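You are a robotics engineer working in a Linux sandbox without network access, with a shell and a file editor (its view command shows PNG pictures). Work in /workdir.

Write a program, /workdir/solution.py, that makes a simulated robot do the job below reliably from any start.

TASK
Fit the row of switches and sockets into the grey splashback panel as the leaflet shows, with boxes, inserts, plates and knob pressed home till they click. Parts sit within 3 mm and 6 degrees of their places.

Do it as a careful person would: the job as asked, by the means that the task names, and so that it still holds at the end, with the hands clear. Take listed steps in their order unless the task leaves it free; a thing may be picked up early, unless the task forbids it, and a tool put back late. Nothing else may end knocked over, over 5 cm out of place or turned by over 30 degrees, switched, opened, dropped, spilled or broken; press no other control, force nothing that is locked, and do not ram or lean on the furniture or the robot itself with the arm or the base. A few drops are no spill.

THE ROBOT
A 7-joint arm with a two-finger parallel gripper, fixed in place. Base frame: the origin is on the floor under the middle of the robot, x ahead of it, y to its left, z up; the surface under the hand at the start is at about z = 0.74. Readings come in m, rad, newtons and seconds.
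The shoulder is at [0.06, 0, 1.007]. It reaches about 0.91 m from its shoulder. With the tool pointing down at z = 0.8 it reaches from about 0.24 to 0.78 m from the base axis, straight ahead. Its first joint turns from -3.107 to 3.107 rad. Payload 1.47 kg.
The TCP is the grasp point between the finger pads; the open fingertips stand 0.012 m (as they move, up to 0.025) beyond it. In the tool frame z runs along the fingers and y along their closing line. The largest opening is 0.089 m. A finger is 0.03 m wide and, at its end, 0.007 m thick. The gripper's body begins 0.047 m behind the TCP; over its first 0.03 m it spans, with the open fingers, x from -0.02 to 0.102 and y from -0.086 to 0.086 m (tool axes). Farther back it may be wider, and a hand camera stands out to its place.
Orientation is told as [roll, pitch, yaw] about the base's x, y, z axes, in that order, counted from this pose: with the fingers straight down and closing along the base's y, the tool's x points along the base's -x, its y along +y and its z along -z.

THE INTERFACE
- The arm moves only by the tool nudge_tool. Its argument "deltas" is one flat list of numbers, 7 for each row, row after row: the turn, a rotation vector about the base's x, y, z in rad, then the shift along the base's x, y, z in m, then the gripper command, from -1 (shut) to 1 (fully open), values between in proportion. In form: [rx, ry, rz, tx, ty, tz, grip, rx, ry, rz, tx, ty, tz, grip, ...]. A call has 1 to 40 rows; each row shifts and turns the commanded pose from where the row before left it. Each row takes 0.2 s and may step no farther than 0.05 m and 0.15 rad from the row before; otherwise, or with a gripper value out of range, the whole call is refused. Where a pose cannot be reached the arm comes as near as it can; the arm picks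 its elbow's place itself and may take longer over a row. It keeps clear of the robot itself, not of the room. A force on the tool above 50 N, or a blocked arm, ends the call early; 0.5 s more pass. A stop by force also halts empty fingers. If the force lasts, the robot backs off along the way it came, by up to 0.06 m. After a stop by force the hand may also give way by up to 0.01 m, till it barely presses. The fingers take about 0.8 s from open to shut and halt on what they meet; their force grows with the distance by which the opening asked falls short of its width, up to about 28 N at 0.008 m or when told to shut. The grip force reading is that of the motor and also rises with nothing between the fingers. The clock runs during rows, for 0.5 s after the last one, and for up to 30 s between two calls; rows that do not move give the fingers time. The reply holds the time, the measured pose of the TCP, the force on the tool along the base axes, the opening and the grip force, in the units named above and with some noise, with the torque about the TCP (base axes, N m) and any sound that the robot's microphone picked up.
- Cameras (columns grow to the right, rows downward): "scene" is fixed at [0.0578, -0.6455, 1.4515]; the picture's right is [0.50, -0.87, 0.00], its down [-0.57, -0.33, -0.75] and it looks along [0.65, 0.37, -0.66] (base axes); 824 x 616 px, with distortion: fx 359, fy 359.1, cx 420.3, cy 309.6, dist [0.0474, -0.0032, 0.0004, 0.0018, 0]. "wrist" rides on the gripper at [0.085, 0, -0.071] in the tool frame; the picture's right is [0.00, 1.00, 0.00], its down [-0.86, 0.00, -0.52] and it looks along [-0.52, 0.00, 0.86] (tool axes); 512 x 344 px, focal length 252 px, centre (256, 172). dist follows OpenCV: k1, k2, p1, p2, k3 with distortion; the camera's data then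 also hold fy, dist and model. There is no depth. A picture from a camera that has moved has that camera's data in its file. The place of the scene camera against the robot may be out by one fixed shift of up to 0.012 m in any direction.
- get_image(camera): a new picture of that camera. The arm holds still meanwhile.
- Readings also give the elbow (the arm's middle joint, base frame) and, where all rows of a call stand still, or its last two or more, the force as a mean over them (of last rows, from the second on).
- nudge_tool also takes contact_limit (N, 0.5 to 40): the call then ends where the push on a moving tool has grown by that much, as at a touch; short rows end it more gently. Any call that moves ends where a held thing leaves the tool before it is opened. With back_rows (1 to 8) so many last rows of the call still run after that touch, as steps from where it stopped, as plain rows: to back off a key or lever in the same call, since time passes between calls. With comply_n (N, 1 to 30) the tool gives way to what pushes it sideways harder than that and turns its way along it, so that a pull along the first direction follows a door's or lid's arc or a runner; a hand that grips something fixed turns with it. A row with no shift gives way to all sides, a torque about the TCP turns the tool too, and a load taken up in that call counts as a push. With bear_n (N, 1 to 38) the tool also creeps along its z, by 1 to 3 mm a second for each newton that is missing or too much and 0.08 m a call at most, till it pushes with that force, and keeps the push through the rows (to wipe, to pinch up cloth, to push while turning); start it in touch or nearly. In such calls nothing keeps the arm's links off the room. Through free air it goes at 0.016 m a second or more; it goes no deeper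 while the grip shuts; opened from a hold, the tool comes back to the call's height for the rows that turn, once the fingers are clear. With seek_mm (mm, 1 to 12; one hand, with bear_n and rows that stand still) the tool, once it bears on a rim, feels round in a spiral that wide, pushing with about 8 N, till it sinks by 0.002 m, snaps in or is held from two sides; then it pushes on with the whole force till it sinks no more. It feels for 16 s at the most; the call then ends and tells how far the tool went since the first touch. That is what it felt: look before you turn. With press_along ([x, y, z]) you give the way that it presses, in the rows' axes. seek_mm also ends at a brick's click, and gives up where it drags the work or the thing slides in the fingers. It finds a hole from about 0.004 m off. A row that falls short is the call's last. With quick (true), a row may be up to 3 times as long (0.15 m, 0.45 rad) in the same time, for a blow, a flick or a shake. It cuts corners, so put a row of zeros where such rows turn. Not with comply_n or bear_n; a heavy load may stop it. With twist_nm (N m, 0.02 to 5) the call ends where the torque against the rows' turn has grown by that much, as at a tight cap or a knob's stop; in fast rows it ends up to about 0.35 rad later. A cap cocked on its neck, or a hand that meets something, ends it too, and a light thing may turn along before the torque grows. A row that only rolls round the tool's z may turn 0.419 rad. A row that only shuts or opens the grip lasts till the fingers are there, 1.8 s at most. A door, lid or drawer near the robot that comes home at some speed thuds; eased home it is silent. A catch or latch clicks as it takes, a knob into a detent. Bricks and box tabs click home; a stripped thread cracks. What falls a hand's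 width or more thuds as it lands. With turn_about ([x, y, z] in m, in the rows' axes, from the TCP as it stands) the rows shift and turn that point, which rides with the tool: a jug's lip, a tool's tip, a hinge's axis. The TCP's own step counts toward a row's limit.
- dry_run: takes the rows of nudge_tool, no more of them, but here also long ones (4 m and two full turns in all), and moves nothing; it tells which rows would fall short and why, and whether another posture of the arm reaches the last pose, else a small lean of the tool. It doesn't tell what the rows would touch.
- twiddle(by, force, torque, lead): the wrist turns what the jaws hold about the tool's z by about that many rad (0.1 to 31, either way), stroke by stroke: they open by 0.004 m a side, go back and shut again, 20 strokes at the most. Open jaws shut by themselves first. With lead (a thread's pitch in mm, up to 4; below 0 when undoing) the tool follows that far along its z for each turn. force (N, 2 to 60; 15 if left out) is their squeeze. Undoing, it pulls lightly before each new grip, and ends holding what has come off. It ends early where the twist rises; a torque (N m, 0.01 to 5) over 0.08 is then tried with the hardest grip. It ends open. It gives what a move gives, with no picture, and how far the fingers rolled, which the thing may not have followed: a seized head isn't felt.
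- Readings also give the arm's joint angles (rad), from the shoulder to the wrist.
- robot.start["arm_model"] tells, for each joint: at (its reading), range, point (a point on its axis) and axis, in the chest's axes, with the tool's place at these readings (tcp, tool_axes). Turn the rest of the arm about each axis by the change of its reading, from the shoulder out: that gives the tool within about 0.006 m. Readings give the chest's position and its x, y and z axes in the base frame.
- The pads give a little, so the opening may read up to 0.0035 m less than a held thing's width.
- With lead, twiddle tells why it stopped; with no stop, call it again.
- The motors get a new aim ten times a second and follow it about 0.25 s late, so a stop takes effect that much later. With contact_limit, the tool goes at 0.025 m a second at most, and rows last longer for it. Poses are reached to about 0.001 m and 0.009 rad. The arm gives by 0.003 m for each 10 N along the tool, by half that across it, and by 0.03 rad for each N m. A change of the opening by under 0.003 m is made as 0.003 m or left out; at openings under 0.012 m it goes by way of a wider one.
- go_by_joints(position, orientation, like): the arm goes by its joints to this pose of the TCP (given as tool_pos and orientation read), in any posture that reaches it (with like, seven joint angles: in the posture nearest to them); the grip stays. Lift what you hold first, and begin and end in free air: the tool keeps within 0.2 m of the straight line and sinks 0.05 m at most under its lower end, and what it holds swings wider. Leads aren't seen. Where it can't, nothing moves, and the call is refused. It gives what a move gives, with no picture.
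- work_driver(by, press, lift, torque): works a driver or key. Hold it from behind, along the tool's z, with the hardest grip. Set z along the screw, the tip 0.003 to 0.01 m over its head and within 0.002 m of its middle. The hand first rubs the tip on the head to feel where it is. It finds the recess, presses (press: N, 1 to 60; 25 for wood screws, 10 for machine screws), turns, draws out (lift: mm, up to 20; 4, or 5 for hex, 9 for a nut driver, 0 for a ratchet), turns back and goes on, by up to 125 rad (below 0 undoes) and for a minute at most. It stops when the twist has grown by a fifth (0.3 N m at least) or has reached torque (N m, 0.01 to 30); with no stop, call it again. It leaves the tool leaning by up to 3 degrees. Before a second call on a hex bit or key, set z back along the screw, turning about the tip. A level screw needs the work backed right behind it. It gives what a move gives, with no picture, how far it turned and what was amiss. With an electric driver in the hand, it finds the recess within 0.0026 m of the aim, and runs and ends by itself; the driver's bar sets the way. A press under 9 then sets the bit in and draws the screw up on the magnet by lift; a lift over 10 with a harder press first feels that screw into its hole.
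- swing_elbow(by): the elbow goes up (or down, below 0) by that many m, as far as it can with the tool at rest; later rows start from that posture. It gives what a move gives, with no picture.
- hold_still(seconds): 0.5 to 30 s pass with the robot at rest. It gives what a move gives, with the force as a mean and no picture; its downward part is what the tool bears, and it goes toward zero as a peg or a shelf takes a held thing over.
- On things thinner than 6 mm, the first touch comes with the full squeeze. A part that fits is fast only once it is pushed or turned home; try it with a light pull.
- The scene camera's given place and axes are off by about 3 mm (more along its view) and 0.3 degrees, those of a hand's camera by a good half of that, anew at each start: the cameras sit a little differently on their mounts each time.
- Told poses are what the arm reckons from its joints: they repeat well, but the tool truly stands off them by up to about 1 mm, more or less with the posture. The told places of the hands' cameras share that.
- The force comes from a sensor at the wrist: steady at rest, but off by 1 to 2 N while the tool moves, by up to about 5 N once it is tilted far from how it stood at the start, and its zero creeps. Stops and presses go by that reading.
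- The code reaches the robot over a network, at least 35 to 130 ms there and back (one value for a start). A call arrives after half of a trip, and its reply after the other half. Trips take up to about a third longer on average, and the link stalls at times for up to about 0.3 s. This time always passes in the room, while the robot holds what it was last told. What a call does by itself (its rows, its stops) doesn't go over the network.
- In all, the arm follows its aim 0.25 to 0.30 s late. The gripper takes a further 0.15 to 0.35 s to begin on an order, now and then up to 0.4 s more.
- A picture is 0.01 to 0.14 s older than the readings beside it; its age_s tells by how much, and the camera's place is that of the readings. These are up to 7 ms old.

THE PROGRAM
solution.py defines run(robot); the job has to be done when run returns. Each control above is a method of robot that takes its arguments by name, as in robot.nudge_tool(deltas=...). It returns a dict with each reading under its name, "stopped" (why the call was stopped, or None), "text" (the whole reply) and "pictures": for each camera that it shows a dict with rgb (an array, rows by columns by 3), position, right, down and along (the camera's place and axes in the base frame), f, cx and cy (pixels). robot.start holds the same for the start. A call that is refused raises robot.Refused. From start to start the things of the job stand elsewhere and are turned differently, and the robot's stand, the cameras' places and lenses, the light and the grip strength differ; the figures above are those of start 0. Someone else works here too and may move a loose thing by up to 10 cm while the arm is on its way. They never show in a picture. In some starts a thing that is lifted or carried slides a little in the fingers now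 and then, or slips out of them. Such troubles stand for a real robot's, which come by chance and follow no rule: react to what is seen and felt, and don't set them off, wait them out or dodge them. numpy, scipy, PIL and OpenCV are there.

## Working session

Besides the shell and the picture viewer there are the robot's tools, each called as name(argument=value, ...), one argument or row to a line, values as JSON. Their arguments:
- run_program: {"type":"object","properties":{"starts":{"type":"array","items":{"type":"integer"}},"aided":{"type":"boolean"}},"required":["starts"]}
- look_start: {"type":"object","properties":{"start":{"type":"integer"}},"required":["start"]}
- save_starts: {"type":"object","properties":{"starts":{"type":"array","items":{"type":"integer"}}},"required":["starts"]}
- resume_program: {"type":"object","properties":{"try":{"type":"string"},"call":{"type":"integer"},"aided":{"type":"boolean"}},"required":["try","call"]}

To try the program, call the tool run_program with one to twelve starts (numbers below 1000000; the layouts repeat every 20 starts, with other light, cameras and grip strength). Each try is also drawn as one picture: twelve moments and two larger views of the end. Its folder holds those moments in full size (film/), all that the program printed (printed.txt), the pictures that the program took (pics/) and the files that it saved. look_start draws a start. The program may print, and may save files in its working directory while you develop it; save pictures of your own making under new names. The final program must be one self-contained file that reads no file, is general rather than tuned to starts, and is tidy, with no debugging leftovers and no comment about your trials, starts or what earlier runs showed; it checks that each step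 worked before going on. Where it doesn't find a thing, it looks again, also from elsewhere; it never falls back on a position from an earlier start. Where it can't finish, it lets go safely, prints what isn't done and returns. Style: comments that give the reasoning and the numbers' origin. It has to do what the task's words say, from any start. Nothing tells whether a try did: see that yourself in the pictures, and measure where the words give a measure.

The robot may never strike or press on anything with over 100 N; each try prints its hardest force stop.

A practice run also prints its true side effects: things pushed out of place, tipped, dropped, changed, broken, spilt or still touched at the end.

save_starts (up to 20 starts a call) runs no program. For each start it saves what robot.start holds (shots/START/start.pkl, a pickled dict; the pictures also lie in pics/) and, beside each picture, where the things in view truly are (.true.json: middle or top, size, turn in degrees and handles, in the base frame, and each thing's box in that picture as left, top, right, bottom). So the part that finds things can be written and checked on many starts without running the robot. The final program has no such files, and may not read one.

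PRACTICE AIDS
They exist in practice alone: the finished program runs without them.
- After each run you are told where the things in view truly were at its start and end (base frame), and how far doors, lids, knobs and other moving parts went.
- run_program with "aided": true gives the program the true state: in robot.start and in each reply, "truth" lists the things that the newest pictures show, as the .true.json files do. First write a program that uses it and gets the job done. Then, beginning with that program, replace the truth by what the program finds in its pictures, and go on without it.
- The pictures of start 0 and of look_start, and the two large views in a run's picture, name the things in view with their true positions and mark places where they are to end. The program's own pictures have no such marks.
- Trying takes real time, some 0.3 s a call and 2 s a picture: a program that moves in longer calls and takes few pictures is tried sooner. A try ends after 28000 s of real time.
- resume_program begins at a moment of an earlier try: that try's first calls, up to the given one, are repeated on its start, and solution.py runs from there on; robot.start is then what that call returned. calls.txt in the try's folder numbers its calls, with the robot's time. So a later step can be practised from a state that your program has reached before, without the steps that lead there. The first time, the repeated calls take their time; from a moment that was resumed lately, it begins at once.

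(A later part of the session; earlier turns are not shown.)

```bash
cd /workdir && ls && ls src tmp | head -150 && wc -l src/*.py && cat tmp/mk.sh
```

```text
pics
runs
shots
solution.py
src
start0
tmp
src:
00_head.py
10_arm.py
20_parts.py
30_vision.py
35_measure.py
37_stray.py
40_bench.py
50_handle.py
55_cavity.py
60_fit.py

tmp:
55_old.py
L
Z
a.png
b.png
cal.pkl
collect.py
data.py
dev.py
e1.py
e10.py
e11.py
e12.py
e13.py
e14.py
e15.py
e16.py
e17.py
e18.py
e19.py
e2.py
e20.py
e21.py
e22.py
e23.py
e24.py
e25.py
e26.py
e27.py
e28.py
e29.py
e3.py
e30.py
e31.py
e32.py
e33.py
e34.py
e35.py
e36.py
e4.py
e40.py
e41.py
e42.py
e5.py
e6.py
e7.py
e8.py
e9.py
ex.py
exlib.py
handfit.py
kin.py
lay.png
lay.py
lib.py
lib0.py
m.png
m0.png
m1.png
m2.png
m3.png
m4.png
mk.sh
mont.py
o1.py
o2.py
o3.py
pp.png
pp.py
pp1.png
q.py
q1.py
q10.py
q11.py
q12.py
q2.py
q3.py
q4.py
q5.py
q6.py
q7.py
q8.py
q9.py
show.py
src_0102a
t1.py
t10.py
t11.py
t2.py
t3.py
t4.py
t5.py
t6.py
t7.py
t8.py
t9.py
t_util.py
trap.py
truth.py
v.py
   52 src/00_head.py
  199 src/10_arm.py
  197 src/20_parts.py
  284 src/30_vision.py
   59 src/35_measure.py
   75 src/37_stray.py
  186 src/40_bench.py
  264 src/50_handle.py
  182 src/55_cavity.py
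  207 src/60_fit.py
 1705 total
#!/bin/bash
# usage: mk.sh [-r RUN CALL] [experiment.py ...] -> solution.py = library + harness (+ experiment)
cd /workdir
cat src/[0-8]*.py tmp/dev.py > solution.py
if [ "$1" = "-r" ]; then echo "_RESUME=('$2',$3)" >> solution.py; shift 3; fi
if [ $# -gt 0 ]; then cat "$@" >> solution.py; fi
python3 -c "import ast;ast.parse(open('/workdir/solution.py').read())"
```

```bash
cd /workdir && cat src/00_head.py src/10_arm.py src/20_parts.py
```

```text
"""Fit a row of four switches and sockets into the splashback panel, as its leaflet shows.

Everything is found with the hand camera.  The panel is fixed, so it is measured once, from
several sides, which also calibrates the camera's mount.  Each loose part is then looked at just
before it is gripped, measured again in the fingers above its place, lowered by feel, pressed
home and checked.  Lengths are in m, angles in rad, forces in N, all in the base frame unless
said otherwise.
"""
from collections import namedtuple
from itertools import product

import cv2
import numpy as np
from scipy.spatial import Delaunay
from scipy.spatial.transform import Rotation

UP = np.array([0.0, 0.0, 1.0])


def rot(vector):
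    return Rotation.from_rotvec(vector).as_matrix()


def rot_z(angle):
    c, s = np.cos(angle), np.sin(angle)
    return np.array([[c, -s, 0.0], [s, c, 0.0], [0.0, 0.0, 1.0]])


def turn_between(R_from, R_to):
    return Rotation.from_matrix(R_to @ R_from.T).as_rotvec()


def unit(angle):
    return np.array([np.cos(angle), np.sin(angle), 0.0])


def wrap(angle, period=2 * np.pi):
    return (angle + period / 2) % period - period / 2


def at_height(p, z):
    return np.array([p[0], p[1], z])


class Trouble(Exception):
    """A step did not come out as it should."""


class Missing(Trouble):
    """A part is not to be found, or cannot be got at."""


# ---------------------------------------------------------------------------------------------
# The arm.  Link lengths are those of robot.start["arm_model"].
# ---------------------------------------------------------------------------------------------
SHOULDER = np.array([0.06, 0.0, 1.007])
ARM_LENGTH = 0.649          # shoulder to wrist joint with the elbow straight
HAND_LENGTH = 0.247         # wrist joint to TCP along the tool's z ...
HAND_OFFSET = 0.076         # ... and across it
TWIST_LIMIT = 2.9           # the last joint ends at 3.05 either way
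MAX_OPENING = 0.0889
CAMERA_AT = np.array([0.085, 0.0, -0.071])
CAMERA_ALONG = np.array([-0.5176, 0.0, 0.8556])
ZERO_ORIENTATION = np.diag([-1.0, 1.0, -1.0])


def tool_axes(heading, lean=0.0, toward=None):
    """Fingers down with the camera on the `heading` side, their tips then swung by `lean`."""
    d = unit(heading if toward is None else toward)
    return rot(lean * np.cross(d, UP)) @ rot_z(heading) @ np.diag([1.0, -1.0, -1.0])


def azimuth(p):
    return np.arctan2(p[1] - SHOULDER[1], p[0] - SHOULDER[0])


def radius(p):
    return np.hypot(p[0] - SHOULDER[0], p[1] - SHOULDER[1])


def to_polar(p, R):
    """A pose as azimuth, radius, height, lean (2) and twist: what is safe to interpolate,
    since the arm then swings round its stand and never winds its last joint past the end."""
    az = azimuth(p)
    local = rot_z(-az) @ R
    axis = np.cross(-UP, local[:, 2])
    lean = axis / np.sinc(np.arccos(np.clip(-local[2, 2], -1, 1)) / np.pi)
    x = rot(-lean) @ local[:, 0]
    return np.array([az, radius(p), p[2], lean[0], lean[1], np.arctan2(x[1], x[0])])


def from_polar(c):
    p = at_height(SHOULDER + c[1] * unit(c[0]), c[2])
    return p, rot_z(c[0]) @ rot([c[3], c[4], 0.0]) @ tool_axes(c[5])


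def reachable(p, R, spare=0.008):
    wrist = p - HAND_LENGTH * R[:, 2] - SHOULDER
    along = wrist @ R[:, 2]
    across = np.linalg.norm(wrist - along * R[:, 2])
    return (np.hypot(along, across - HAND_OFFSET) < ARM_LENGTH - spare
            and min(radius(p), np.hypot(*wrist[:2])) > 0.24 and abs(to_polar(p, R)[5]) < TWIST_LIMIT)


def tip_length(opening):
    """How far the fingertips stand beyond the TCP.  They ride on 55 mm links, which gives the
    told 12 mm when open and 25 mm near shut."""
    return np.sqrt(0.055 ** 2 - (opening / 2 - 0.009) ** 2) - 0.030


def hand_points(opening):
    """Points on the outside of the fingers, the housing and the camera, in the tool's axes.
    A finger is 7 mm thick at its tip and, with its link, 0.45 mm thicker for each mm behind."""
    tip, points = tip_length(opening), []
    for side in (-1, 1):
        for x in np.linspace(-0.015, 0.015, 5):
            points.append((x, side * opening / 2, tip))
            points += [(x, side * (opening / 2 + 0.007 + 0.45 * back), tip - back)
                       for back in (0.0, 0.01, 0.02, 0.03, 0.04, 0.05, 0.065, 0.08)]
    for x, half, z in ((-0.027, 0.052, -0.047), (0.027, 0.052, -0.047), (-0.056, 0.04, -0.08),
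                       (-0.056, 0.04, -0.12), (0.07, 0.022, -0.06), (0.102, 0.022, -0.062),
                       (0.113, 0.022, -0.095), (0.06, 0.05, -0.16)):
        points += [(x, y, z) for y in np.linspace(-half, half, 5)]
    return np.array(points)


class Arm:
    """Moves to absolute poses.  The robot only takes steps, so the pose aimed at is kept here."""

    def __init__(self, robot):
        self.robot = robot
        self.grip = 1.0
        self.clicks = 0                 # catches heard to take, less those heard to let go
        self.read(robot.start)
        self.aim = self.p, self.R

    def read(self, reply):
        self.reply = reply
        self.p = np.array(reply["tool_pos"])
        self.R = Rotation.from_euler("xyz", reply["orientation"]).as_matrix() @ ZERO_ORIENTATION
        self.opening = reply["opening"]
        self.force = np.array(reply["contact_force"])
        heard = str(reply.get("heard"))
        self.clicks += heard.count("snap") + heard.count("click") - heard.count("pop")

    @property
    def tip_height(self):
        return self.p[2] + tip_length(self.opening) * self.R[2, 2]

    def send(self, rows, **options):
        """Runs rows of (turn, shift); tells whether all of them ran."""
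        for first in range(0, len(rows), 40):
            deltas = [float(x) for row in rows[first:first + 40] for x in (*row, self.grip)]
            self.read(self.robot.nudge_tool(deltas=deltas, **options))
            if self.reply["stopped"]:
                self.aim = self.p, self.R
                return False
        # Where the arm stands further from the aim than its load explains, the aim is wrong.
        give = 0.0015 + 0.0005 * np.linalg.norm(self.force)
        if (np.linalg.norm(self.p - self.aim[0]) > give
                or np.linalg.norm(turn_between(self.R, self.aim[1])) > 12 * give):
            self.aim = self.p, self.R
        return True

    def follow(self, poses, step=0.04, **options):
        rows = []
        for p, R in poses:
            shift, turn = p - self.aim[0], turn_between(self.aim[1], R)
            n = int(max(np.linalg.norm(shift) / step, np.linalg.norm(turn) / 0.14)) + 1
            rows += [np.r_[turn, shift] / n] * n
            self.aim = p, R
        return self.send(rows, **options)

    def line(self, p, R=None, **options):
        return self.follow([(p, self.aim[1] if R is None else R)], **options)

    def rise(self, by, **options):
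        return self.line(self.aim[0] + by * UP, **options)

    def feel_down(self, by, limit=4.0, step=0.003):
        """Goes down slowly; tells whether it got all the way without touching anything.  A stop
        comes about one step late, which adds 3 N for each mm of the step."""
        return self.rise(-by, step=step, contact_limit=limit)

    def settle(self, p, R):
        """Takes out what the arm is off by.  Its motors move in steps of about 0.5 mm."""
        for attempt in range(4):
            self.aim = self.p, self.R if attempt == 0 else R
            if not self.line(p, R, step=0.015) or np.linalg.norm((p - self.p)[:2]) < 0.0004:
                break

    def press(self, forces, done):
        """Pushes down with one force after the other until done(); gives the tips' height then.
        The arm gives up to 0.55 mm for each newton, and a quarter of that outward: so the push
        slants inward, and its aim is taken back at the end."""
        along = -UP - 0.23 * unit(azimuth(self.p))
        for force in forces:
            self.send([np.zeros(6)] * 4, bear_n=force, press_along=[float(x) for x in along])
            log('    bear', force, self.tip_height, self.force)
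            if done():
                break
        height = self.tip_height
        self.send([np.r_[0, 0, 0, -0.00055 * max(self.force[2], 0.0) * along] / 3] * 3)
        self.aim = self.p, self.R
        return height

    def bear(self, rows, force, along=-UP):
        """Runs rows while the tool keeps pushing with `force`; tells whether all of them ran."""
        done = self.send(rows, bear_n=float(force), press_along=[float(x) for x in along])
        self.aim = self.p, self.R
        return done

    def wait(self, seconds):
        """Lets the arm and the fingers come to rest, and goes on from where they then are."""
        self.send([np.zeros(6)] * int(seconds / 0.2))
        self.aim = self.p, self.R

    def rub(self, radius):
        """Drags what is under the fingertips round a circle.  Friction keeps the push sideways
        to about the 4 N that they bear with, which is too little to unseat anything."""
        path = [np.zeros(3)] * 3 + [radius * unit(a) for a in np.linspace(0, 2 * np.pi, 13)]
        self.send([np.r_[0, 0, 0, b - a] for a, b in zip(path, path[1:] + path[:1])], bear_n=4.0)
        self.aim = self.p, self.R

    def ask_opening(self, opening):
        """Sets the opening for the rows to come; tells whether that is a change."""
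        before, self.grip = self.grip, float(np.clip(2 * opening / MAX_OPENING - 1, -1, 1))
        return self.grip != before

    def set_opening(self, opening):
        if self.ask_opening(opening):
            self.send([np.zeros(6)])

    @property
    def wound(self):
        """Whether a hand that leant far has left the wrist flipped or the elbow out sideways."""
        joints = self.reply["joint angles"]
        return joints[5] < 0 or max(abs(joints[2]), abs(joints[4])) > 1.5

    def unwind(self):
        """Goes up and takes the plain posture: elbow up, camera outward, last joint mid range."""
        az, height = azimuth(self.p), TABLE + 0.32
        self.rise(max(height - self.p[2], 0.0))
        orientation = Rotation.from_matrix(tool_axes(az) @ ZERO_ORIENTATION).as_euler("xyz")
        self.read(self.robot.go_by_joints(
            position=[float(x) for x in at_height(SHOULDER + 0.45 * unit(az), height)],
            orientation=[float(x) for x in orientation],
            like=[float(az), 0.0, 0.0, 1.9, 0.0, 1.3, 0.0]))
        self.aim = self.p, self.R


# ---------------------------------------------------------------------------------------------
# The parts.  Sizes are those of the kit (standard 71 mm pitch, 68 mm holes, 55 mm plates).
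# A part's origin is the middle of its underside; fitted, its x runs along the row to the right.
# ---------------------------------------------------------------------------------------------
TABLE = 0.74
PANEL_HEIGHT = 0.057        # a 12 mm board on 45 mm battens
SLOTS = 0.071 * np.array([-1.5, -0.5, 0.5, 1.5])

# Mixes of R, G, B that are higher on a thing than round it.
WHITE, DARK = (0.0, 0.3, 0.7), (-0.3, -0.4, -0.3)
RED, GREEN, BLUE = (1.0, -1.0, 0.0), (-1.0, 1.0, 0.0), (-1.0, 0.0, 1.0)
METAL, BRASS = (-0.7, 0.0, 1.0), (1.0, 0.0, -1.0)


def flat_distance(q, half):
    """From points to a circle or rectangle round the origin; below zero inside it."""
    if np.isscalar(half):
        return np.hypot(q[..., 0], q[..., 1]) - half
    x, y = np.abs(q[..., 0]) - half[0], np.abs(q[..., 1]) - half[1]
    return np.hypot(np.maximum(x, 0), np.maximum(y, 0)) + np.minimum(np.maximum(x, y), 0)


def ground_grid(centre, span, cell, z):
    ticks = cell * np.arange(-int(span / cell), int(span / cell) + 1)
    return np.stack(np.meshgrid(centre[0] + ticks, centre[1] + ticks, [z]), -1)[:, :, 0]


class Outline:
    """The upright wall of a solid (or of a hole in it), as points with outward normals."""

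    def __init__(self, half, foot, top, mix, hole=False, x=0.0, slope=0.0, spacing=0.004):
        self.half, self.top, self.mix, self.hole = half, top, mix, hole
        self.middle = np.array([x, 0.0, 0.0])
        if np.isscalar(half):
            angles = np.linspace(0, 2 * np.pi, max(int(2 * np.pi * half / spacing), 32), False)
            normals = np.c_[np.cos(angles), np.sin(angles)]
            points = half * normals
        else:
            points, normals = [], []
            for n in np.array([[1, 0], [0, 1], [-1, 0], [0, -1]]):
                t = n[::-1]
                length = abs(t @ half) - 0.003          # corners are blurred: keep off them
                for s in np.linspace(-length, length, int(2 * length / spacing) + 1):
                    points.append(n * half + s * t)
                    normals.append(n)
        self.feet = np.c_[points, np.full(len(points), foot)] + self.middle
        self.tops = np.c_[self.feet[:, :2], top + slope * self.feet[:, 1]]
        self.normals = np.c_[np.array(normals) * (-1 if hole else 1), np.zeros(len(points))]

    def distance(self, q):
        return flat_distance(q - self.middle, self.half) * (-1 if self.hole else 1)


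class Face:
    """The marks on a part's top, which tell what it is and which way round it lies: spots of
    (x, y, radius or half sides) in which `mix` is high, within `half` of the middle."""

    def __init__(self, half, z, mix, spots):
        grid = ground_grid((0, 0), 0.028, 0.0015, z).reshape(-1, 3)
        self.points, self.mix = grid[flat_distance(grid, half) < 0], mix
        gap = np.min([flat_distance(self.points - [x, y, 0], size) for x, y, size in spots], 0)
        self.pattern = np.clip(0.5 - gap / 0.004, 0, 1)     # soft, as the pictures are


# How a part is fitted.  It is gripped over `width` with the fingertips `tips` above its
# underside, which they must leave free for what it goes into.  That underside may land on the rim
# of its place at height `rim` above the bench, is past that at `caught`, is let go at `release`
# and ends up at `seat`.  It is pressed home, fingers `spread` apart, on a face `pad` above it.
Fit = namedtuple("Fit", "width tips rim caught release seat spread pad")


class Kind:
    """What is known of a kind of part.  `half` is its radius or its half sides, `colour` the
    class of its top, `ways` how many of its four quarter turns fit its place."""

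    def __init__(self, name, half, height, colour, outlines, face=None, ways=4, fit=None, of=None):
        self.name, self.half, self.height, self.fit = name, half, height, fit
        self.face_up, self.face_down = of or self, of is not None
        self.colour, self.outlines, self.face, self.ways = colour, outlines, face, ways
        self.round = np.isscalar(half)
        self.repeats = np.pi / 2 if self.round or half[0] == half[1] else np.pi


def insert_kind(colour, mix, top, marks=None):
    face = marks and Face((0.018, 0.018), 0.036, *marks)
    return Kind(colour + " insert", (0.035, 0.035), 0.036 if marks else 0.052, colour,
                [Outline((0.0207, 0.0207), 0.0265, top, mix),
                 Outline((0.0349, 0.0349), 0.0246, 0.026, METAL)], face, 2 if marks else 4,
                Fit(0.0415, 0.028, 0.059, 0.053, 0.0365, 0.035, 0.0 if marks else 0.015, 0.0362))


def plate_kind(name, top, face, ways, slope=0.0, rim=0.0713, spread=0.0):
    return Kind(name + " plate", (0.0275, 0.0275), top + 0.0275 * slope, "white",
                [Outline((0.0274, 0.0274), 0.0005, top, WHITE, slope=slope)], face, ways,
                Fit(0.055, 0.0065, rim, 0.0699, 0.0653, 0.064, spread, top))


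def pair(x, radius):
    return [(-x, 0.0, radius), (x, 0.0, radius)]


PANEL = Kind("panel", (0.18, 0.07), PANEL_HEIGHT, "slate",
             [Outline((0.18, 0.07), 0.045, PANEL_HEIGHT, BLUE, spacing=0.008)]
             + [Outline(0.0337, 0.045, PANEL_HEIGHT, BLUE, hole=True, x=x, spacing=0.006)
                for x in SLOTS])
BOX = Kind("box", 0.035, 0.037, "orange", [Outline(0.035, 0.036, 0.037, RED)],
           fit=Fit(0.0695, 0.022, 0.057, 0.025, 0.023, 0.0217, 0.0, 0.0035))
# Held by its rim a box swings at a touch, and let fall askew it can slip right through its hole.
# So it is fitted from inside: fingertips on its floor, knuckles spread against its mouth.  These
# are the openings with which the fingers go in, at which they halt, and that is asked of them.
BOX_ENTRY, BOX_HOLD, BOX_SPREAD = 0.024, 0.0325, 0.04
INSERTS = [insert_kind("red", RED, 0.036, (WHITE, [(0.0, 0.0, (0.0135, 0.0063))])),
           insert_kind("blue", BLUE, 0.036),
           insert_kind("black", DARK, 0.035, (BRASS, pair(0.0095, 0.004))),
           insert_kind("green", GREEN, 0.035, (WHITE, pair(0.012, 0.005)))]
FRAME = Kind("cover frame", (0.1475, 0.041), 0.012, "white",
             [Outline((0.1477, 0.0412), 0.001, 0.012, WHITE, spacing=0.008)]
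             + [Outline((0.028, 0.028), 0.004, 0.012, WHITE, hole=True, x=x, spacing=0.008)
                for x in SLOTS], ways=2,
             fit=Fit(0.015, 0.0075, 0.072, 0.068, 0.0655, 0.057, 0.0, 0.012))
PLATES = [plate_kind("rocker", 0.0138, Face((0.024, 0.024), 0.0135, RED,
                                            [(0.0, -0.02, (0.006, 0.0015))]), 1, slope=0.045),
          plate_kind("dimmer", 0.0125, Face((0.023, 0.023), 0.0125, DARK, [(0.0, 0.0, 0.004)]), 4,
                     rim=0.08, spread=0.015),
          plate_kind("socket", 0.0153, Face(0.014, 0.0085, DARK, pair(0.0095, 0.0025)), 2),
          plate_kind("aerial", 0.0153, Face((0.023, 0.023), 0.0153, DARK, pair(0.012, 0.0063)), 2)]
KNOB = Kind("knob", 0.016, 0.015, "white", [Outline(0.0158, 0.0005, 0.014, WHITE)],
            fit=Fit(0.0315, 0.003, 0.087, 0.084, 0.0783, 0.077, 0.0, 0.0148))
# From close by the knob's wall mirrors the bench, and only its top disc has clear edges.
CLOSE_UP = {KNOB: Kind("knob", 0.016, 0.015, "white", [Outline(0.0145, 0.0145, 0.015, WHITE)])}


def face_down(kind, width, outlines, colour="white", face=None):
    """How a part looks and is gripped after a fall has turned it over."""
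    return Kind("upturned " + kind.name, kind.half, outlines[0].top, colour, outlines, face,
                fit=kind.fit._replace(width=width, tips=0.003), of=kind)


# An insert then shows its dark body and is gripped by its metal plate; a plate shows its hollow.
FACE_DOWN = {
    **{kind: face_down(kind, 0.07, [Outline(0.0265, 0.0115, 0.036, DARK),
                                    Outline((0.0349, 0.0349), 0.01, 0.0114, METAL)], "black")
       for kind in INSERTS},
    **{kind: face_down(kind, 0.055, [Outline((0.0274, 0.0274), 0.0005, top, WHITE)],
                       face=Face((0.0255, 0.0255), top, DARK, [(0.0, 0.0, (0.022, 0.022))]))
       for kind in PLATES for top in [kind.outlines[0].top]},
    FRAME: face_down(FRAME, 0.015, [FRAME.outlines[0]] + [
        Outline((0.028, 0.028), 0.0, 0.003, WHITE, hole=True, x=x, spacing=0.008) for x in SLOTS])}
# The leaflet is an A3 sheet on a stand.  All that lies behind it counts as part of it.
LEAFLET = Kind("leaflet", (0.22, 0.16), 0.005, "white", [])
LEAFLET_SLOPE = np.radians(60)


class Thing:
    """A part of some kind at some pose."""

    def __init__(self, kind, p, R):
        self.kind, self.p, self.R = kind, np.array(p, float), R
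        self.visible = 0.0      # the share of its outline that the last picture showed,
        self.match = 0.0        # the share of that which lay on an edge,
        self.likeness = 0.0     # and how like this kind its top looked

    @property
    def score(self):
        return self.match * min(self.likeness / 0.7, 1.0) * (0.8 + 0.2 * self.visible)

    @property
    def yaw(self):
        return np.arctan2(self.R[1, 0], self.R[0, 0])

    def world(self, points):
        return self.p + np.asarray(points) @ self.R.T

    def local(self, points):
        return (np.asarray(points) - self.p) @ self.R

    def moved(self, p, R):
        """Where it is when the frame that its pose is told in stands at p, R."""
        return Thing(self.kind, p + R @ self.p, R @ self.R)

    def seen_from(self, p, R):
        return Thing(self.kind, (self.p - p) @ R, R.T @ self.R)

    def corners(self, z=0.0):
        half = np.ones(2) * self.kind.half
        count = 2 + int(half[0] / 0.02)
        return self.world([(x, y, z) for x in np.linspace(-half[0], half[0], count)
                           for y in (-half[1], 0.0, half[1])])

    def distance(self, points):
        """From points to the prism round this thing; below zero inside it."""
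        q = self.local(points)
        flat = flat_distance(q, self.kind.half)
        above = q[..., 2] - self.kind.height
        return np.where(above > 0, np.hypot(np.maximum(flat, 0), above), flat)
```

```bash
cd /workdir && cat src/30_vision.py src/35_measure.py src/37_stray.py
```

```text
# ---------------------------------------------------------------------------------------------
# Seeing.  Colour only proposes places; a part counts as found where its outline fits the edges.
# ---------------------------------------------------------------------------------------------
BENCH_TINT = np.array([1.13, 1.0, 0.84])    # the bench's colour where the white parts are neutral


def sample(image, uv):
    flat = np.asarray(uv, np.float32).reshape(-1, 2)
    pad = np.zeros((512 - len(flat) % 512, 2), np.float32)  # remap wants a modest 2-D map
    out = cv2.remap(image, np.vstack([flat, pad]).reshape(-1, 512, 2), None, cv2.INTER_LINEAR,
                    borderMode=cv2.BORDER_CONSTANT)
    return out.reshape(-1, *image.shape[2:])[:len(flat)].reshape(np.shape(uv)[:-1] + image.shape[2:])


def bench_colour(rgb):
    """The median of the brownish pixels."""
    pixels = cv2.GaussianBlur(rgb.astype(np.float32), (0, 0), 1.5)[::3, ::3].reshape(-1, 3) + 1
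    warmth = pixels[:, 0] / pixels[:, 2]
    brown = (warmth > 1.17) & (warmth < 1.8) & (pixels[:, 1] > 30) & (pixels[:, 1] > pixels[:, 2])
    return np.median(pixels[brown] if brown.sum() > 200 else pixels, axis=0)


def white_balance(pictures):
    """The gains that give the bench in these pictures its true tint."""
    colours = np.array([bench_colour(picture["rgb"]) for picture in pictures])
    return BENCH_TINT / np.median(colours / colours[:, 1:2], axis=0)


def screened(points, eye, screen):
    """Which of the points a thing hides from an eye above it."""
    rise = (screen.p[2] + screen.kind.height - points[..., 2]) / (eye[2] - points[..., 2])
    return (rise > 0) & np.any([screen.distance(points + (share * rise)[..., None] * (eye - points))
                                < 0.001 for share in (0.33, 0.66, 0.98)], axis=0)


class View:
    """A picture of the hand camera, with the camera's pose and the fingers masked out."""

    def __init__(self, picture, tool, opening, gains, mount):
        self.picture = picture
        self.f = picture["f"]
        self.centre = np.array([picture["cx"], picture["cy"]]) - 0.5    # counted to pixel middles
        self.set_mount(mount)
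        rgb = picture["rgb"].astype(np.float32) * np.float32(gains)
        self.rgb = cv2.GaussianBlur(rgb / np.float32(bench_colour(rgb)[1]), (0, 0), 0.7)
        self.level = cv2.GaussianBlur(self.rgb.mean(2), (0, 0), 3) + 0.15
        self.channels = cv2.split(cv2.GaussianBlur(self.rgb, (0, 0), 1.0) + 0.03)
        self.mixes = {}
        self.tool, self.opening, self.between_fingers = tool, opening, False
        clear = np.zeros(rgb.shape[:2], np.uint8)
        clear[3:-3, 3:-3] = 1
        half, tip = opening / 2, tip_length(opening)
        pad = [(half, tip), (half + 0.007, tip), (half, tip - 0.04), (half + 0.015, tip - 0.04)]
        link = [(half - 0.002, tip - 0.038), (half + 0.015, tip - 0.038), (half + 0.04, -0.055),
                (max(half - 0.02, 0), -0.055)]
        for side in (-1, 1):
            for profile in (pad, link):
                corners = np.array([(x, side * y, z) for y, z in profile for x in (-0.015, 0.015)])
                uv = self.project(tool[0] + corners @ tool[1].T)
                cv2.fillConvexPoly(clear, cv2.convexHull(np.round(uv).astype(np.int32)), 0)
        self.clear = cv2.erode(clear, np.ones((7, 7), np.uint8)).astype(np.float32)

    def show_between_fingers(self):
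        """For a held part: the camera looks between the pads, so they hide nothing there."""
        self.between_fingers = True

    def set_mount(self, mount):
        """Corrects the told pose by a shift and a turn in the camera's own axes."""
        axes = np.array([self.picture[k] for k in ("right", "down", "along")]).T
        self.at = self.picture["position"] + axes @ mount[:3]
        self.axes = axes @ rot(mount[3:])

    def project(self, points):
        q = (points - self.at) @ self.axes
        return self.centre + self.f * q[..., :2] / np.maximum(q[..., 2:], 1e-3)

    def slopes(self, points):
        """Pixels moved per metre of each point's shift: an array (..., 2, 3)."""
        q = (points - self.at) @ self.axes
        depth = np.maximum(q[..., 2], 1e-3)[..., None, None]
        return self.f / depth * (self.axes.T[:2] - q[..., :2, None] / depth * self.axes.T[2])

    def sees(self, points, screens=()):
        seen = sample(self.clear, self.project(points)) > 0.9
        if self.between_fingers:
            q = (points - self.tool[0]) @ self.tool[1]
            seen |= (np.abs(q[..., 1]) < self.opening / 2 + 0.002) & (np.abs(q[..., 0]) < 0.03)
        for screen in screens:
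            seen &= ~screened(points, self.at, screen)
        return seen

    def mix(self, weights):
        """A colour mix and its gradient, the latter relative to the brightness thereabouts."""
        if weights not in self.mixes:
            image = self.rgb @ np.float32(weights)
            soft = cv2.GaussianBlur(image, (0, 0), 0.9)
            gradient = np.dstack([cv2.Sobel(soft, -1, 1, 0), cv2.Sobel(soft, -1, 0, 1)])
            self.mixes[weights] = image, gradient / (8 * self.level[..., None])
        return self.mixes[weights]

    def colour_class(self, name):
        """1 where a pixel has that colour.  The bounds lie about midway between the classes."""
        r, g, b = self.channels
        neutral = (b > 0.84 * r) & (b < 1.2 * r)
        found = {"orange": (r > 1.9 * g) & (b < 0.72 * g + 0.03),
                 "red": (r > 1.6 * g) & (b > 0.75 * g),
                 "blue": (b > 1.8 * r) & (b > 1.3 * g),
                 "green": (g > 1.35 * r) & (g > 1.15 * b),
                 "black": neutral & (g < 0.85),
                 "white": neutral & (g > 0.9),
                 "grey": neutral,
                 "slate": (b > 1.03 * r) & (b < 1.7 * r)}[name]
        return found * self.clear

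    def rim(self, thing, outline):
        """The outline as seen from here.  A wall that faces the camera shows its foot and, if it
        looks wide enough, its top; any other only its top.  Gives these points, their numbers
        on the outline and their outward normals in the picture."""
        tops, feet = thing.world(outline.tops), thing.world(outline.feet)
        normals = outline.normals @ thing.R.T
        sight = self.at - tops
        facing = np.sum(normals * sight, 1)
        slopes = self.slopes(tops)
        along = np.einsum("nij,nj->ni", slopes, np.cross(thing.R[:, 2], normals))
        across = along[:, ::-1] * [1, -1] / np.linalg.norm(along, axis=1)[:, None]
        across *= np.sign(np.einsum("ni,nij,nj->n", across, slopes, normals))[:, None]
        width = np.einsum("ni,nij,nj->n", across, slopes, feet - tops)
        show_top, show_foot = (facing < 0) | (width > 3), facing > 0
        if outline.hole and np.isscalar(outline.half):      # at its sides the near rim hides it
            show_foot = facing > 0.5 * np.linalg.norm(sight[:, :2], axis=1)
        numbers = np.r_[np.flatnonzero(show_top), np.flatnonzero(show_foot)]
        return np.vstack([tops[show_top], feet[show_foot]]), numbers, across[numbers]

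    def edges(self, thing, reach, screens=()):
        """For each visible outline point: the point, the pixels it moves outward per metre, the
        way to the nearest strong edge (within about `reach` pixels), that edge's strength and
        the point's number."""
        found = [(np.zeros((0, 3)), np.zeros((0, 3)), np.zeros(0), np.zeros(0), np.zeros(0))]
        steps = np.arange(-reach - 1.5, reach + 1.6, 0.5)
        for i, outline in enumerate(thing.kind.outlines):
            points, numbers, across = self.rim(thing, outline)
            keep = self.sees(points, screens)
            if not keep.any():
                continue
            points, across = points[keep], across[keep]
            uv = self.project(points)
            grid = uv[:, None] + steps[None, :, None] * across[:, None]
            side = across[:, None, ::-1] * [1, -1]
            profile = sum(sample(self.mix(outline.mix)[0], grid + s * side) for s in (-1, 0, 1)) / 3
            drop = (profile[:, :-2] - profile[:, 2:]) / sample(self.level, uv)[:, None]
            inner = drop[:, 1:-1]
            peaks = (inner >= drop[:, :-2]) & (inner >= drop[:, 2:])
            k = np.argmax(inner * peaks * np.exp(-0.5 * (steps[2:-2] / reach) ** 2), axis=1)
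            rows = np.arange(len(k))
            before, best, after = (drop[rows, k + j] for j in range(3))
            shift = 0.5 * (before - after) / np.minimum(before - 2 * best + after, -1e-6)
            found.append((points, np.einsum("ni,nij->nj", across, self.slopes(points)),
                          steps[2:-2][k] + 0.5 * np.clip(shift, -1, 1), best * peaks[rows, k],
                          1000 * i + numbers[keep]))
        return [np.concatenate(column) for column in zip(*found)]

    def fit(self, thing, freedom=None, screens=(), reaches=(4, 3, 2, 1.5, 1.5), others=()):
        """Moves the thing onto the edges of this view and any `others`.  `freedom` is how far it
        may plausibly be off along and about its own axes; by default it lies flat at its height."""
        if freedom is None:
            freedom = (0.01, 0.01, 0, 0, 0, 0 if thing.kind.round else 0.2)
        freedom, moved = np.array(freedom), np.zeros(6)
        for reach in reaches:
            found = [view.edges(thing, reach, screens) for view in (self, *others)]
            points, slopes, gaps, strengths, _ = map(np.concatenate, zip(*found))
            numbers = np.concatenate([edges[4] + i / len(found) for i, edges in enumerate(found)])
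            A = np.c_[slopes @ thing.R, np.cross(points - thing.p, slopes) @ thing.R] * freedom
            step = robust_step(A, gaps, strengths, reach, moved)
            moved += step
            thing.p = thing.p + thing.R @ (freedom * step)[:3]
            thing.R = thing.R @ rot((freedom * step)[3:])
        good = (np.abs(gaps - A @ step) < 0.9) & (strengths > 0.025)
        thing.visible = len(set(numbers)) / sum(len(o.tops) * len(found) for o in thing.kind.outlines)
        thing.match = (len(set(numbers[good])) / max(len(set(numbers)), 1)
                       * min(thing.visible / 0.6, 1))
        return thing

    def likeness(self, thing, screens=()):
        """How well the thing's top shows its marks (a correlation), or else its plain colour."""
        face, top = thing.kind.face, thing.kind.outlines[0]
        if face is None:
            inside = (top.tops - top.middle) * [0.8, 0.8, 1]
            if np.max(top.half) > 0.1:
                inside = top.tops - 0.006 * top.normals
            points = thing.world(inside)
            points = points[self.sees(points, screens)]
            shown = sample(self.colour_class(thing.kind.colour), self.project(points))
            return shown.mean() if len(points) > 4 else 0.0
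        points = thing.world(face.points)
        seen = self.sees(points, screens)
        if face.pattern[seen].sum() < 0.7 * face.pattern.sum():
            return 0.0
        uv = self.project(points[seen])
        both = np.c_[sample(self.mix(face.mix)[0], uv) / sample(self.level, uv).mean(),
                     face.pattern[seen]]
        shading = np.c_[face.points[seen, :2], np.ones(len(uv))]
        shown, pattern = (both - shading @ np.linalg.lstsq(shading, both, rcond=None)[0]).T
        return shown @ pattern / np.sqrt((shown @ shown + len(uv) * 0.01 ** 2) * (pattern @ pattern))

    def place_near(self, kind, p, yaws, span, screens=()):
        """The best pose of a flat-lying part within `span` of p, by the gradient on its outline."""
        cell = max(1.3 * np.linalg.norm(p - self.at) / self.f, 0.001)
        shifts = ground_grid((0, 0), span, cell, 0.0).reshape(-1, 3)
        best, best_score = None, -np.inf
        for yaw in yaws:
            thing, score = Thing(kind, p, rot_z(yaw)), 0.0
            for outline in kind.outlines:
                points, _, across = self.rim(thing, outline)
                uv = self.project(points + shifts[:, None])
                gradient = sample(self.mix(outline.mix)[1], uv)
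                drop = -np.sum(gradient * across, -1)
                vote = drop * np.abs(drop) / (np.sum(gradient ** 2, -1) + 0.03 ** 2)
                score = score + (vote * sample(self.clear, uv)) @ self.sees(points, screens)
            if score.max() > best_score:
                best, best_score = Thing(kind, p + shifts[score.argmax()], thing.R), score.max()
        return best

    def proposals(self, kind, centre, span, z, yaws):
        """Poses round `centre` where a patch of the kind's colour and shape lies, best first."""
        shape = kind.outlines[0]
        cell = np.clip(np.max(shape.half) / 8, 0.002, 0.005)
        ground = ground_grid(centre, span, cell, z)
        uv = self.project(ground + shape.top * UP)
        patch, seen = sample(self.colour_class(kind.colour), uv), sample(self.clear, uv)
        around = ground_grid((0, 0), np.linalg.norm(shape.half) + 0.025, cell, 0.0)
        scores = []
        for yaw in yaws:
            gap = np.max([o.distance(around @ rot_z(yaw)) for o in kind.outlines
                          if o is shape or o.hole], axis=0)
            inside, outside = np.float32(gap < 0), np.float32((gap > 0.007) & (gap < 0.018))
            scores.append(cv2.filter2D(patch, -1, inside)
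                          / np.maximum(cv2.filter2D(seen, -1, inside), 0.7 * inside.sum())
                          - 0.7 * cv2.filter2D(patch, -1, outside / outside.sum()))
        score = cv2.GaussianBlur(np.max(scores, 0), (0, 0), 1)
        peaks = (score > 0.3) & (score >= cv2.dilate(score, np.ones((11, 11), np.uint8)))
        best = np.argsort(-score[peaks])[:16]
        return zip(ground[peaks][best], yaws[np.argmax(scores, 0)[peaks][best]])

    def identify(self, rough, kinds, screens=()):
        """Which of these kinds, and which way round, a fitted outline is."""
        options = [Thing(kind, rough.p, rough.R @ rot_z(quarter * np.pi / 2)) for kind in kinds
                   for quarter in range(4 // kind.ways if kind.face else 1)]
        thing = self.fit(max(options, key=lambda t: self.likeness(t, screens)), screens=screens)
        thing.likeness = self.likeness(thing, screens)
        return thing

    def find(self, kinds, centre, span, z, screens=()):
        """The parts of these kinds, which share an outline, that lie flat at height z round
        `centre`, best first."""
        shape = kinds[-1]
        step = 0.01 / np.max(shape.half)
        yaws = np.zeros(1) if shape.round else np.arange(0, shape.repeats, step)
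        tries = [0.0] if shape.round else step * np.linspace(-1, 1, 9)
        things = []
        for p, yaw in self.proposals(shape, centre, span, z, yaws):
            rough = self.fit(self.place_near(shape, p, yaw + tries, 0.012, screens), screens=screens)
            if rough.match < 0.3:
                continue
            thing = self.identify(rough, kinds, screens)
            if thing.match > 0.4 and thing.likeness > 0.3:
                things.append(thing)
        things.sort(key=lambda t: -t.match)
        return [t for i, t in enumerate(things) if all(u.distance(t.p) > 0 for u in things[:i])]


def edge_weights(gaps, strengths, reach):
    """One over the variance (0.4 pixels each) for clear edges, less for faint and stray ones."""
    return np.clip(strengths / 0.05, 0, 1) ** 2 / 0.4 ** 2 / (1 + (gaps / (0.35 * reach)) ** 2) ** 2


def robust_step(A, gaps, strengths, reach, so_far):
    """Reweighted least squares, for unknowns scaled to a spread of one about their start."""
    step = np.zeros(len(so_far))
    for _ in range(4):
        weighted = A.T * edge_weights(gaps - A @ step, strengths, reach)
        step = np.linalg.solve(weighted @ A + np.eye(len(step)), weighted @ gaps - so_far)
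    return step


def find_panel(view):
    """The panel, with its x to the right as seen from the robot, or None."""
    for panel in view.find([PANEL], view.at, 0.45, TABLE):
        if panel.match > 0.55:
            if panel.local(SHOULDER)[1] > 0:
                panel.R = rot_z(np.pi) @ panel.R
            return panel
    return None


def find_leaflet(view, panel):
    """The leaflet behind the panel, or None.  It is where the picture is white just inside the
    sheet's foot and sides, and not just outside them."""
    white = cv2.GaussianBlur(view.colour_class("white"), (0, 0), 2)
    edge = np.array([(x, 0.0, 0.0) for x in np.linspace(-0.19, 0.19, 20)]
                    + [(x, y, 0.0) for x in (-0.21, 0.21) for y in np.linspace(0.02, 0.12, 5)])
    inward = np.where(edge[:, 1:2] == 0, [0.0, 0.008, 0.0], edge * [-0.06, 0.0, 0.0])
    feet = panel.world([(x, y, 0.0) for x in np.arange(-0.25, 0.25, 0.01)
                        for y in np.arange(0.11, 0.34, 0.004)])
    best, best_score = None, 0.4
    for yaw in panel.yaw + np.arange(-0.3, 0.31, 0.025):
        R = rot_z(yaw) @ rot([LEAFLET_SLOPE, 0.0, 0.0])
        inside, outside = (sample(white, view.project(feet[:, None] + (edge + way * inward) @ R.T))
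                           for way in (1, -1))
        score = (inside * (1 - outside)).mean(1)
        if score.max() > best_score:
            best, best_score = Thing(LEAFLET, feet[score.argmax()] + 0.15 * R[:, 1], R), score.max()
    return best


def calibrate(views, panel):
    """Fits the panel's place and the camera's mount to several views at once; gives the mount.
    The spreads are the told ones: 2 mm and 3 mrad for the mount, a little more for each pose.
    The last two unknowns take up the widening of the board's and the holes' edges by blur."""
    spread = np.r_[0.01, 0.01, 0.05, [0.002] * 3, [0.003] * 3,
                   np.tile([0.0003] * 3 + [0.0007] * 3, len(views)), 0.3, 0.5]
    total = np.zeros(len(spread))
    for reach in (4, 3, 2, 1.5, 1.5):
        rows, gaps, strengths = [], [], []
        for i, view in enumerate(views):
            own = slice(9 + 6 * i, 15 + 6 * i)
            view.set_mount(total[3:9] + total[own])
            points, slopes, gap, strength, _ = view.edges(panel, reach)
            in_hole = np.abs(panel.local(points)[:, :2] / PANEL.half).max(1) < 0.9
            A = np.zeros((len(gap), len(spread)))
            A[:, :3] = np.c_[slopes[:, :2], np.cross(points - panel.p, slopes)[:, 2]]
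            A[:, 3:9] = A[:, own] = -np.c_[slopes @ view.axes,
                                           np.cross(points - view.at, slopes) @ view.axes]
            A[:, -2:] = np.c_[~in_hole, in_hole]
            rows.append(A * spread)
            gaps.append(gap - A[:, -2:] @ total[-2:])
            strengths.append(np.minimum(strength, 0.028))   # neighbouring points share errors
        step = spread * robust_step(np.vstack(rows), np.concatenate(gaps),
                                    np.concatenate(strengths), reach, total / spread)
        total += step
        panel.p, panel.R = panel.p + at_height(step, 0.0), rot_z(step[2]) @ panel.R
    return total[3:9]




def rough_poses(views, kind, centre, obstacles):
    """Poses at any slant, within 0.2 m of `centre`, in which a part's colours end at its outlines
    in all views.  Many random poses each climb toward that, looking closer step by step."""
    rng, top = np.random.default_rng(0), kind.outlines[0].top * UP
    colours = [kind.colour if o.mix is not METAL else "grey" for o in kind.outlines]
    points, normals = (np.vstack([getattr(o, name)[::2] for o in kind.outlines])
                       for name in ("tops", "normals"))
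    colour_of = np.concatenate([[c == kind.colour] * len(o.tops[::2])
                                for c, o in zip(colours, kind.outlines)]).astype(int)
    images = [np.dstack([view.colour_class("grey"), view.colour_class(kind.colour)]) for view in views]

    def blurred(width):
        return [cv2.GaussianBlur(image, (0, 0), width) for image in images]

    def allowed(p, R):
        lowest = (p + np.einsum("nij,kj->kni", R, Thing(kind, -top, np.eye(3)).corners() * [0.7, 0.7, 1]))
        return ((R[:, 2, 2] > 0.1) & (lowest[..., 2].min(0) > TABLE - 0.004)
                & (np.min([o.distance(p - 0.004 * UP) for o in obstacles], 0) > -0.002))

    def scores(p, R, maps, margin):
        total = 0.0
        for view, image in zip(views, maps):
            inside, outside = (
                sample(image, view.project(p[:, None] + np.einsum(
                    "nij,kj->nki", R, points - top + way * margin * normals)))[:, np.arange(len(points)), colour_of]
                for way in (-1, 1))
            total = total + (inside * (1 - outside)).mean(1)
        return total * allowed(p, R)

    p = at_height(centre, TABLE) + rng.uniform([-0.2, -0.2, 0.005], [0.2, 0.2, 0.11], (150000, 3))
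    p = p[np.min([o.distance(p) for o in obstacles], 0) > 0.002]
    stands_out = np.min([sample(near[..., 1] - far[..., 1], view.project(p))
                         for view, near, far in zip(views, blurred(4), blurred(25))], 0)
    p = np.repeat(p[np.argsort(-stands_out)[:600]], 8, 0)
    R = (Rotation.from_rotvec(rng.normal(0, [0.5, 0.5, 0], p.shape))
         * Rotation.from_rotvec(rng.uniform(-np.pi, np.pi, (len(p), 1)) * UP)).as_matrix()
    arm = np.max(kind.half)
    for margin, count in ((0.009, 600), (0.006, 250), (0.004, 80), (0.0025, 30)):
        maps = blurred(400 * margin)
        score = scores(p, R, maps, margin)
        keep = np.argsort(-score)[:count]
        p, R, score = p[keep], R[keep], score[keep]
        for _ in range(6000 // count if count > 100 else 60):
            size = margin * rng.uniform(0.1, 0.7, (count, 1))
            q = p + size * rng.normal(size=p.shape)
            A = R @ rot(size * rng.normal(size=p.shape) / [0.03, arm, arm])
            new = scores(q, A, maps, margin)
            better = new > score
            p[better], R[better], score[better] = q[better], A[better], new[better]
    order = np.argsort(-score)
    log('   rough', kind.name, score[order[:3]] / len(views))
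    return [Thing(kind, q - A @ top, A) for q, A in zip(p[order], R[order])]


def find_stray(views, kind, centre, obstacles, screens):
    """The part of this kind that has fallen near `centre`, either side up, or None."""

    def likeness(thing, shape):
        return max(view.likeness(Thing(shape, thing.p, thing.R @ rot_z(quarter * np.pi / 2)), screens)
                   for view in views for quarter in range(4 // shape.ways if shape.face else 1))

    things = []
    for shape in filter(None, (kind, FACE_DOWN.get(kind))):
        for rough in rough_poses(views, shape, centre, obstacles)[:8]:
            for freedom in (0.004, 0.002):
                views[0].fit(rough, [freedom] * 3 + [30 * freedom] * 3, screens, others=views[1:])
            rough.likeness = likeness(rough, shape)
            if kind in PLATES and any(likeness(rough, other) > rough.likeness for other in PLATES):
                rough.likeness = 0.0
            things.append(rough)
        b = max(things[-8:], key=lambda t: t.score); log('   fine', shape.name, 'm%.2f l%.2f' % (b.match, b.likeness), b.p * 1e3, 'tilt %.0f' % np.degrees(np.arccos(b.R[2, 2])))
    best = max(things, key=lambda thing: thing.score)
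    return best if best.score > 0.35 else None
```

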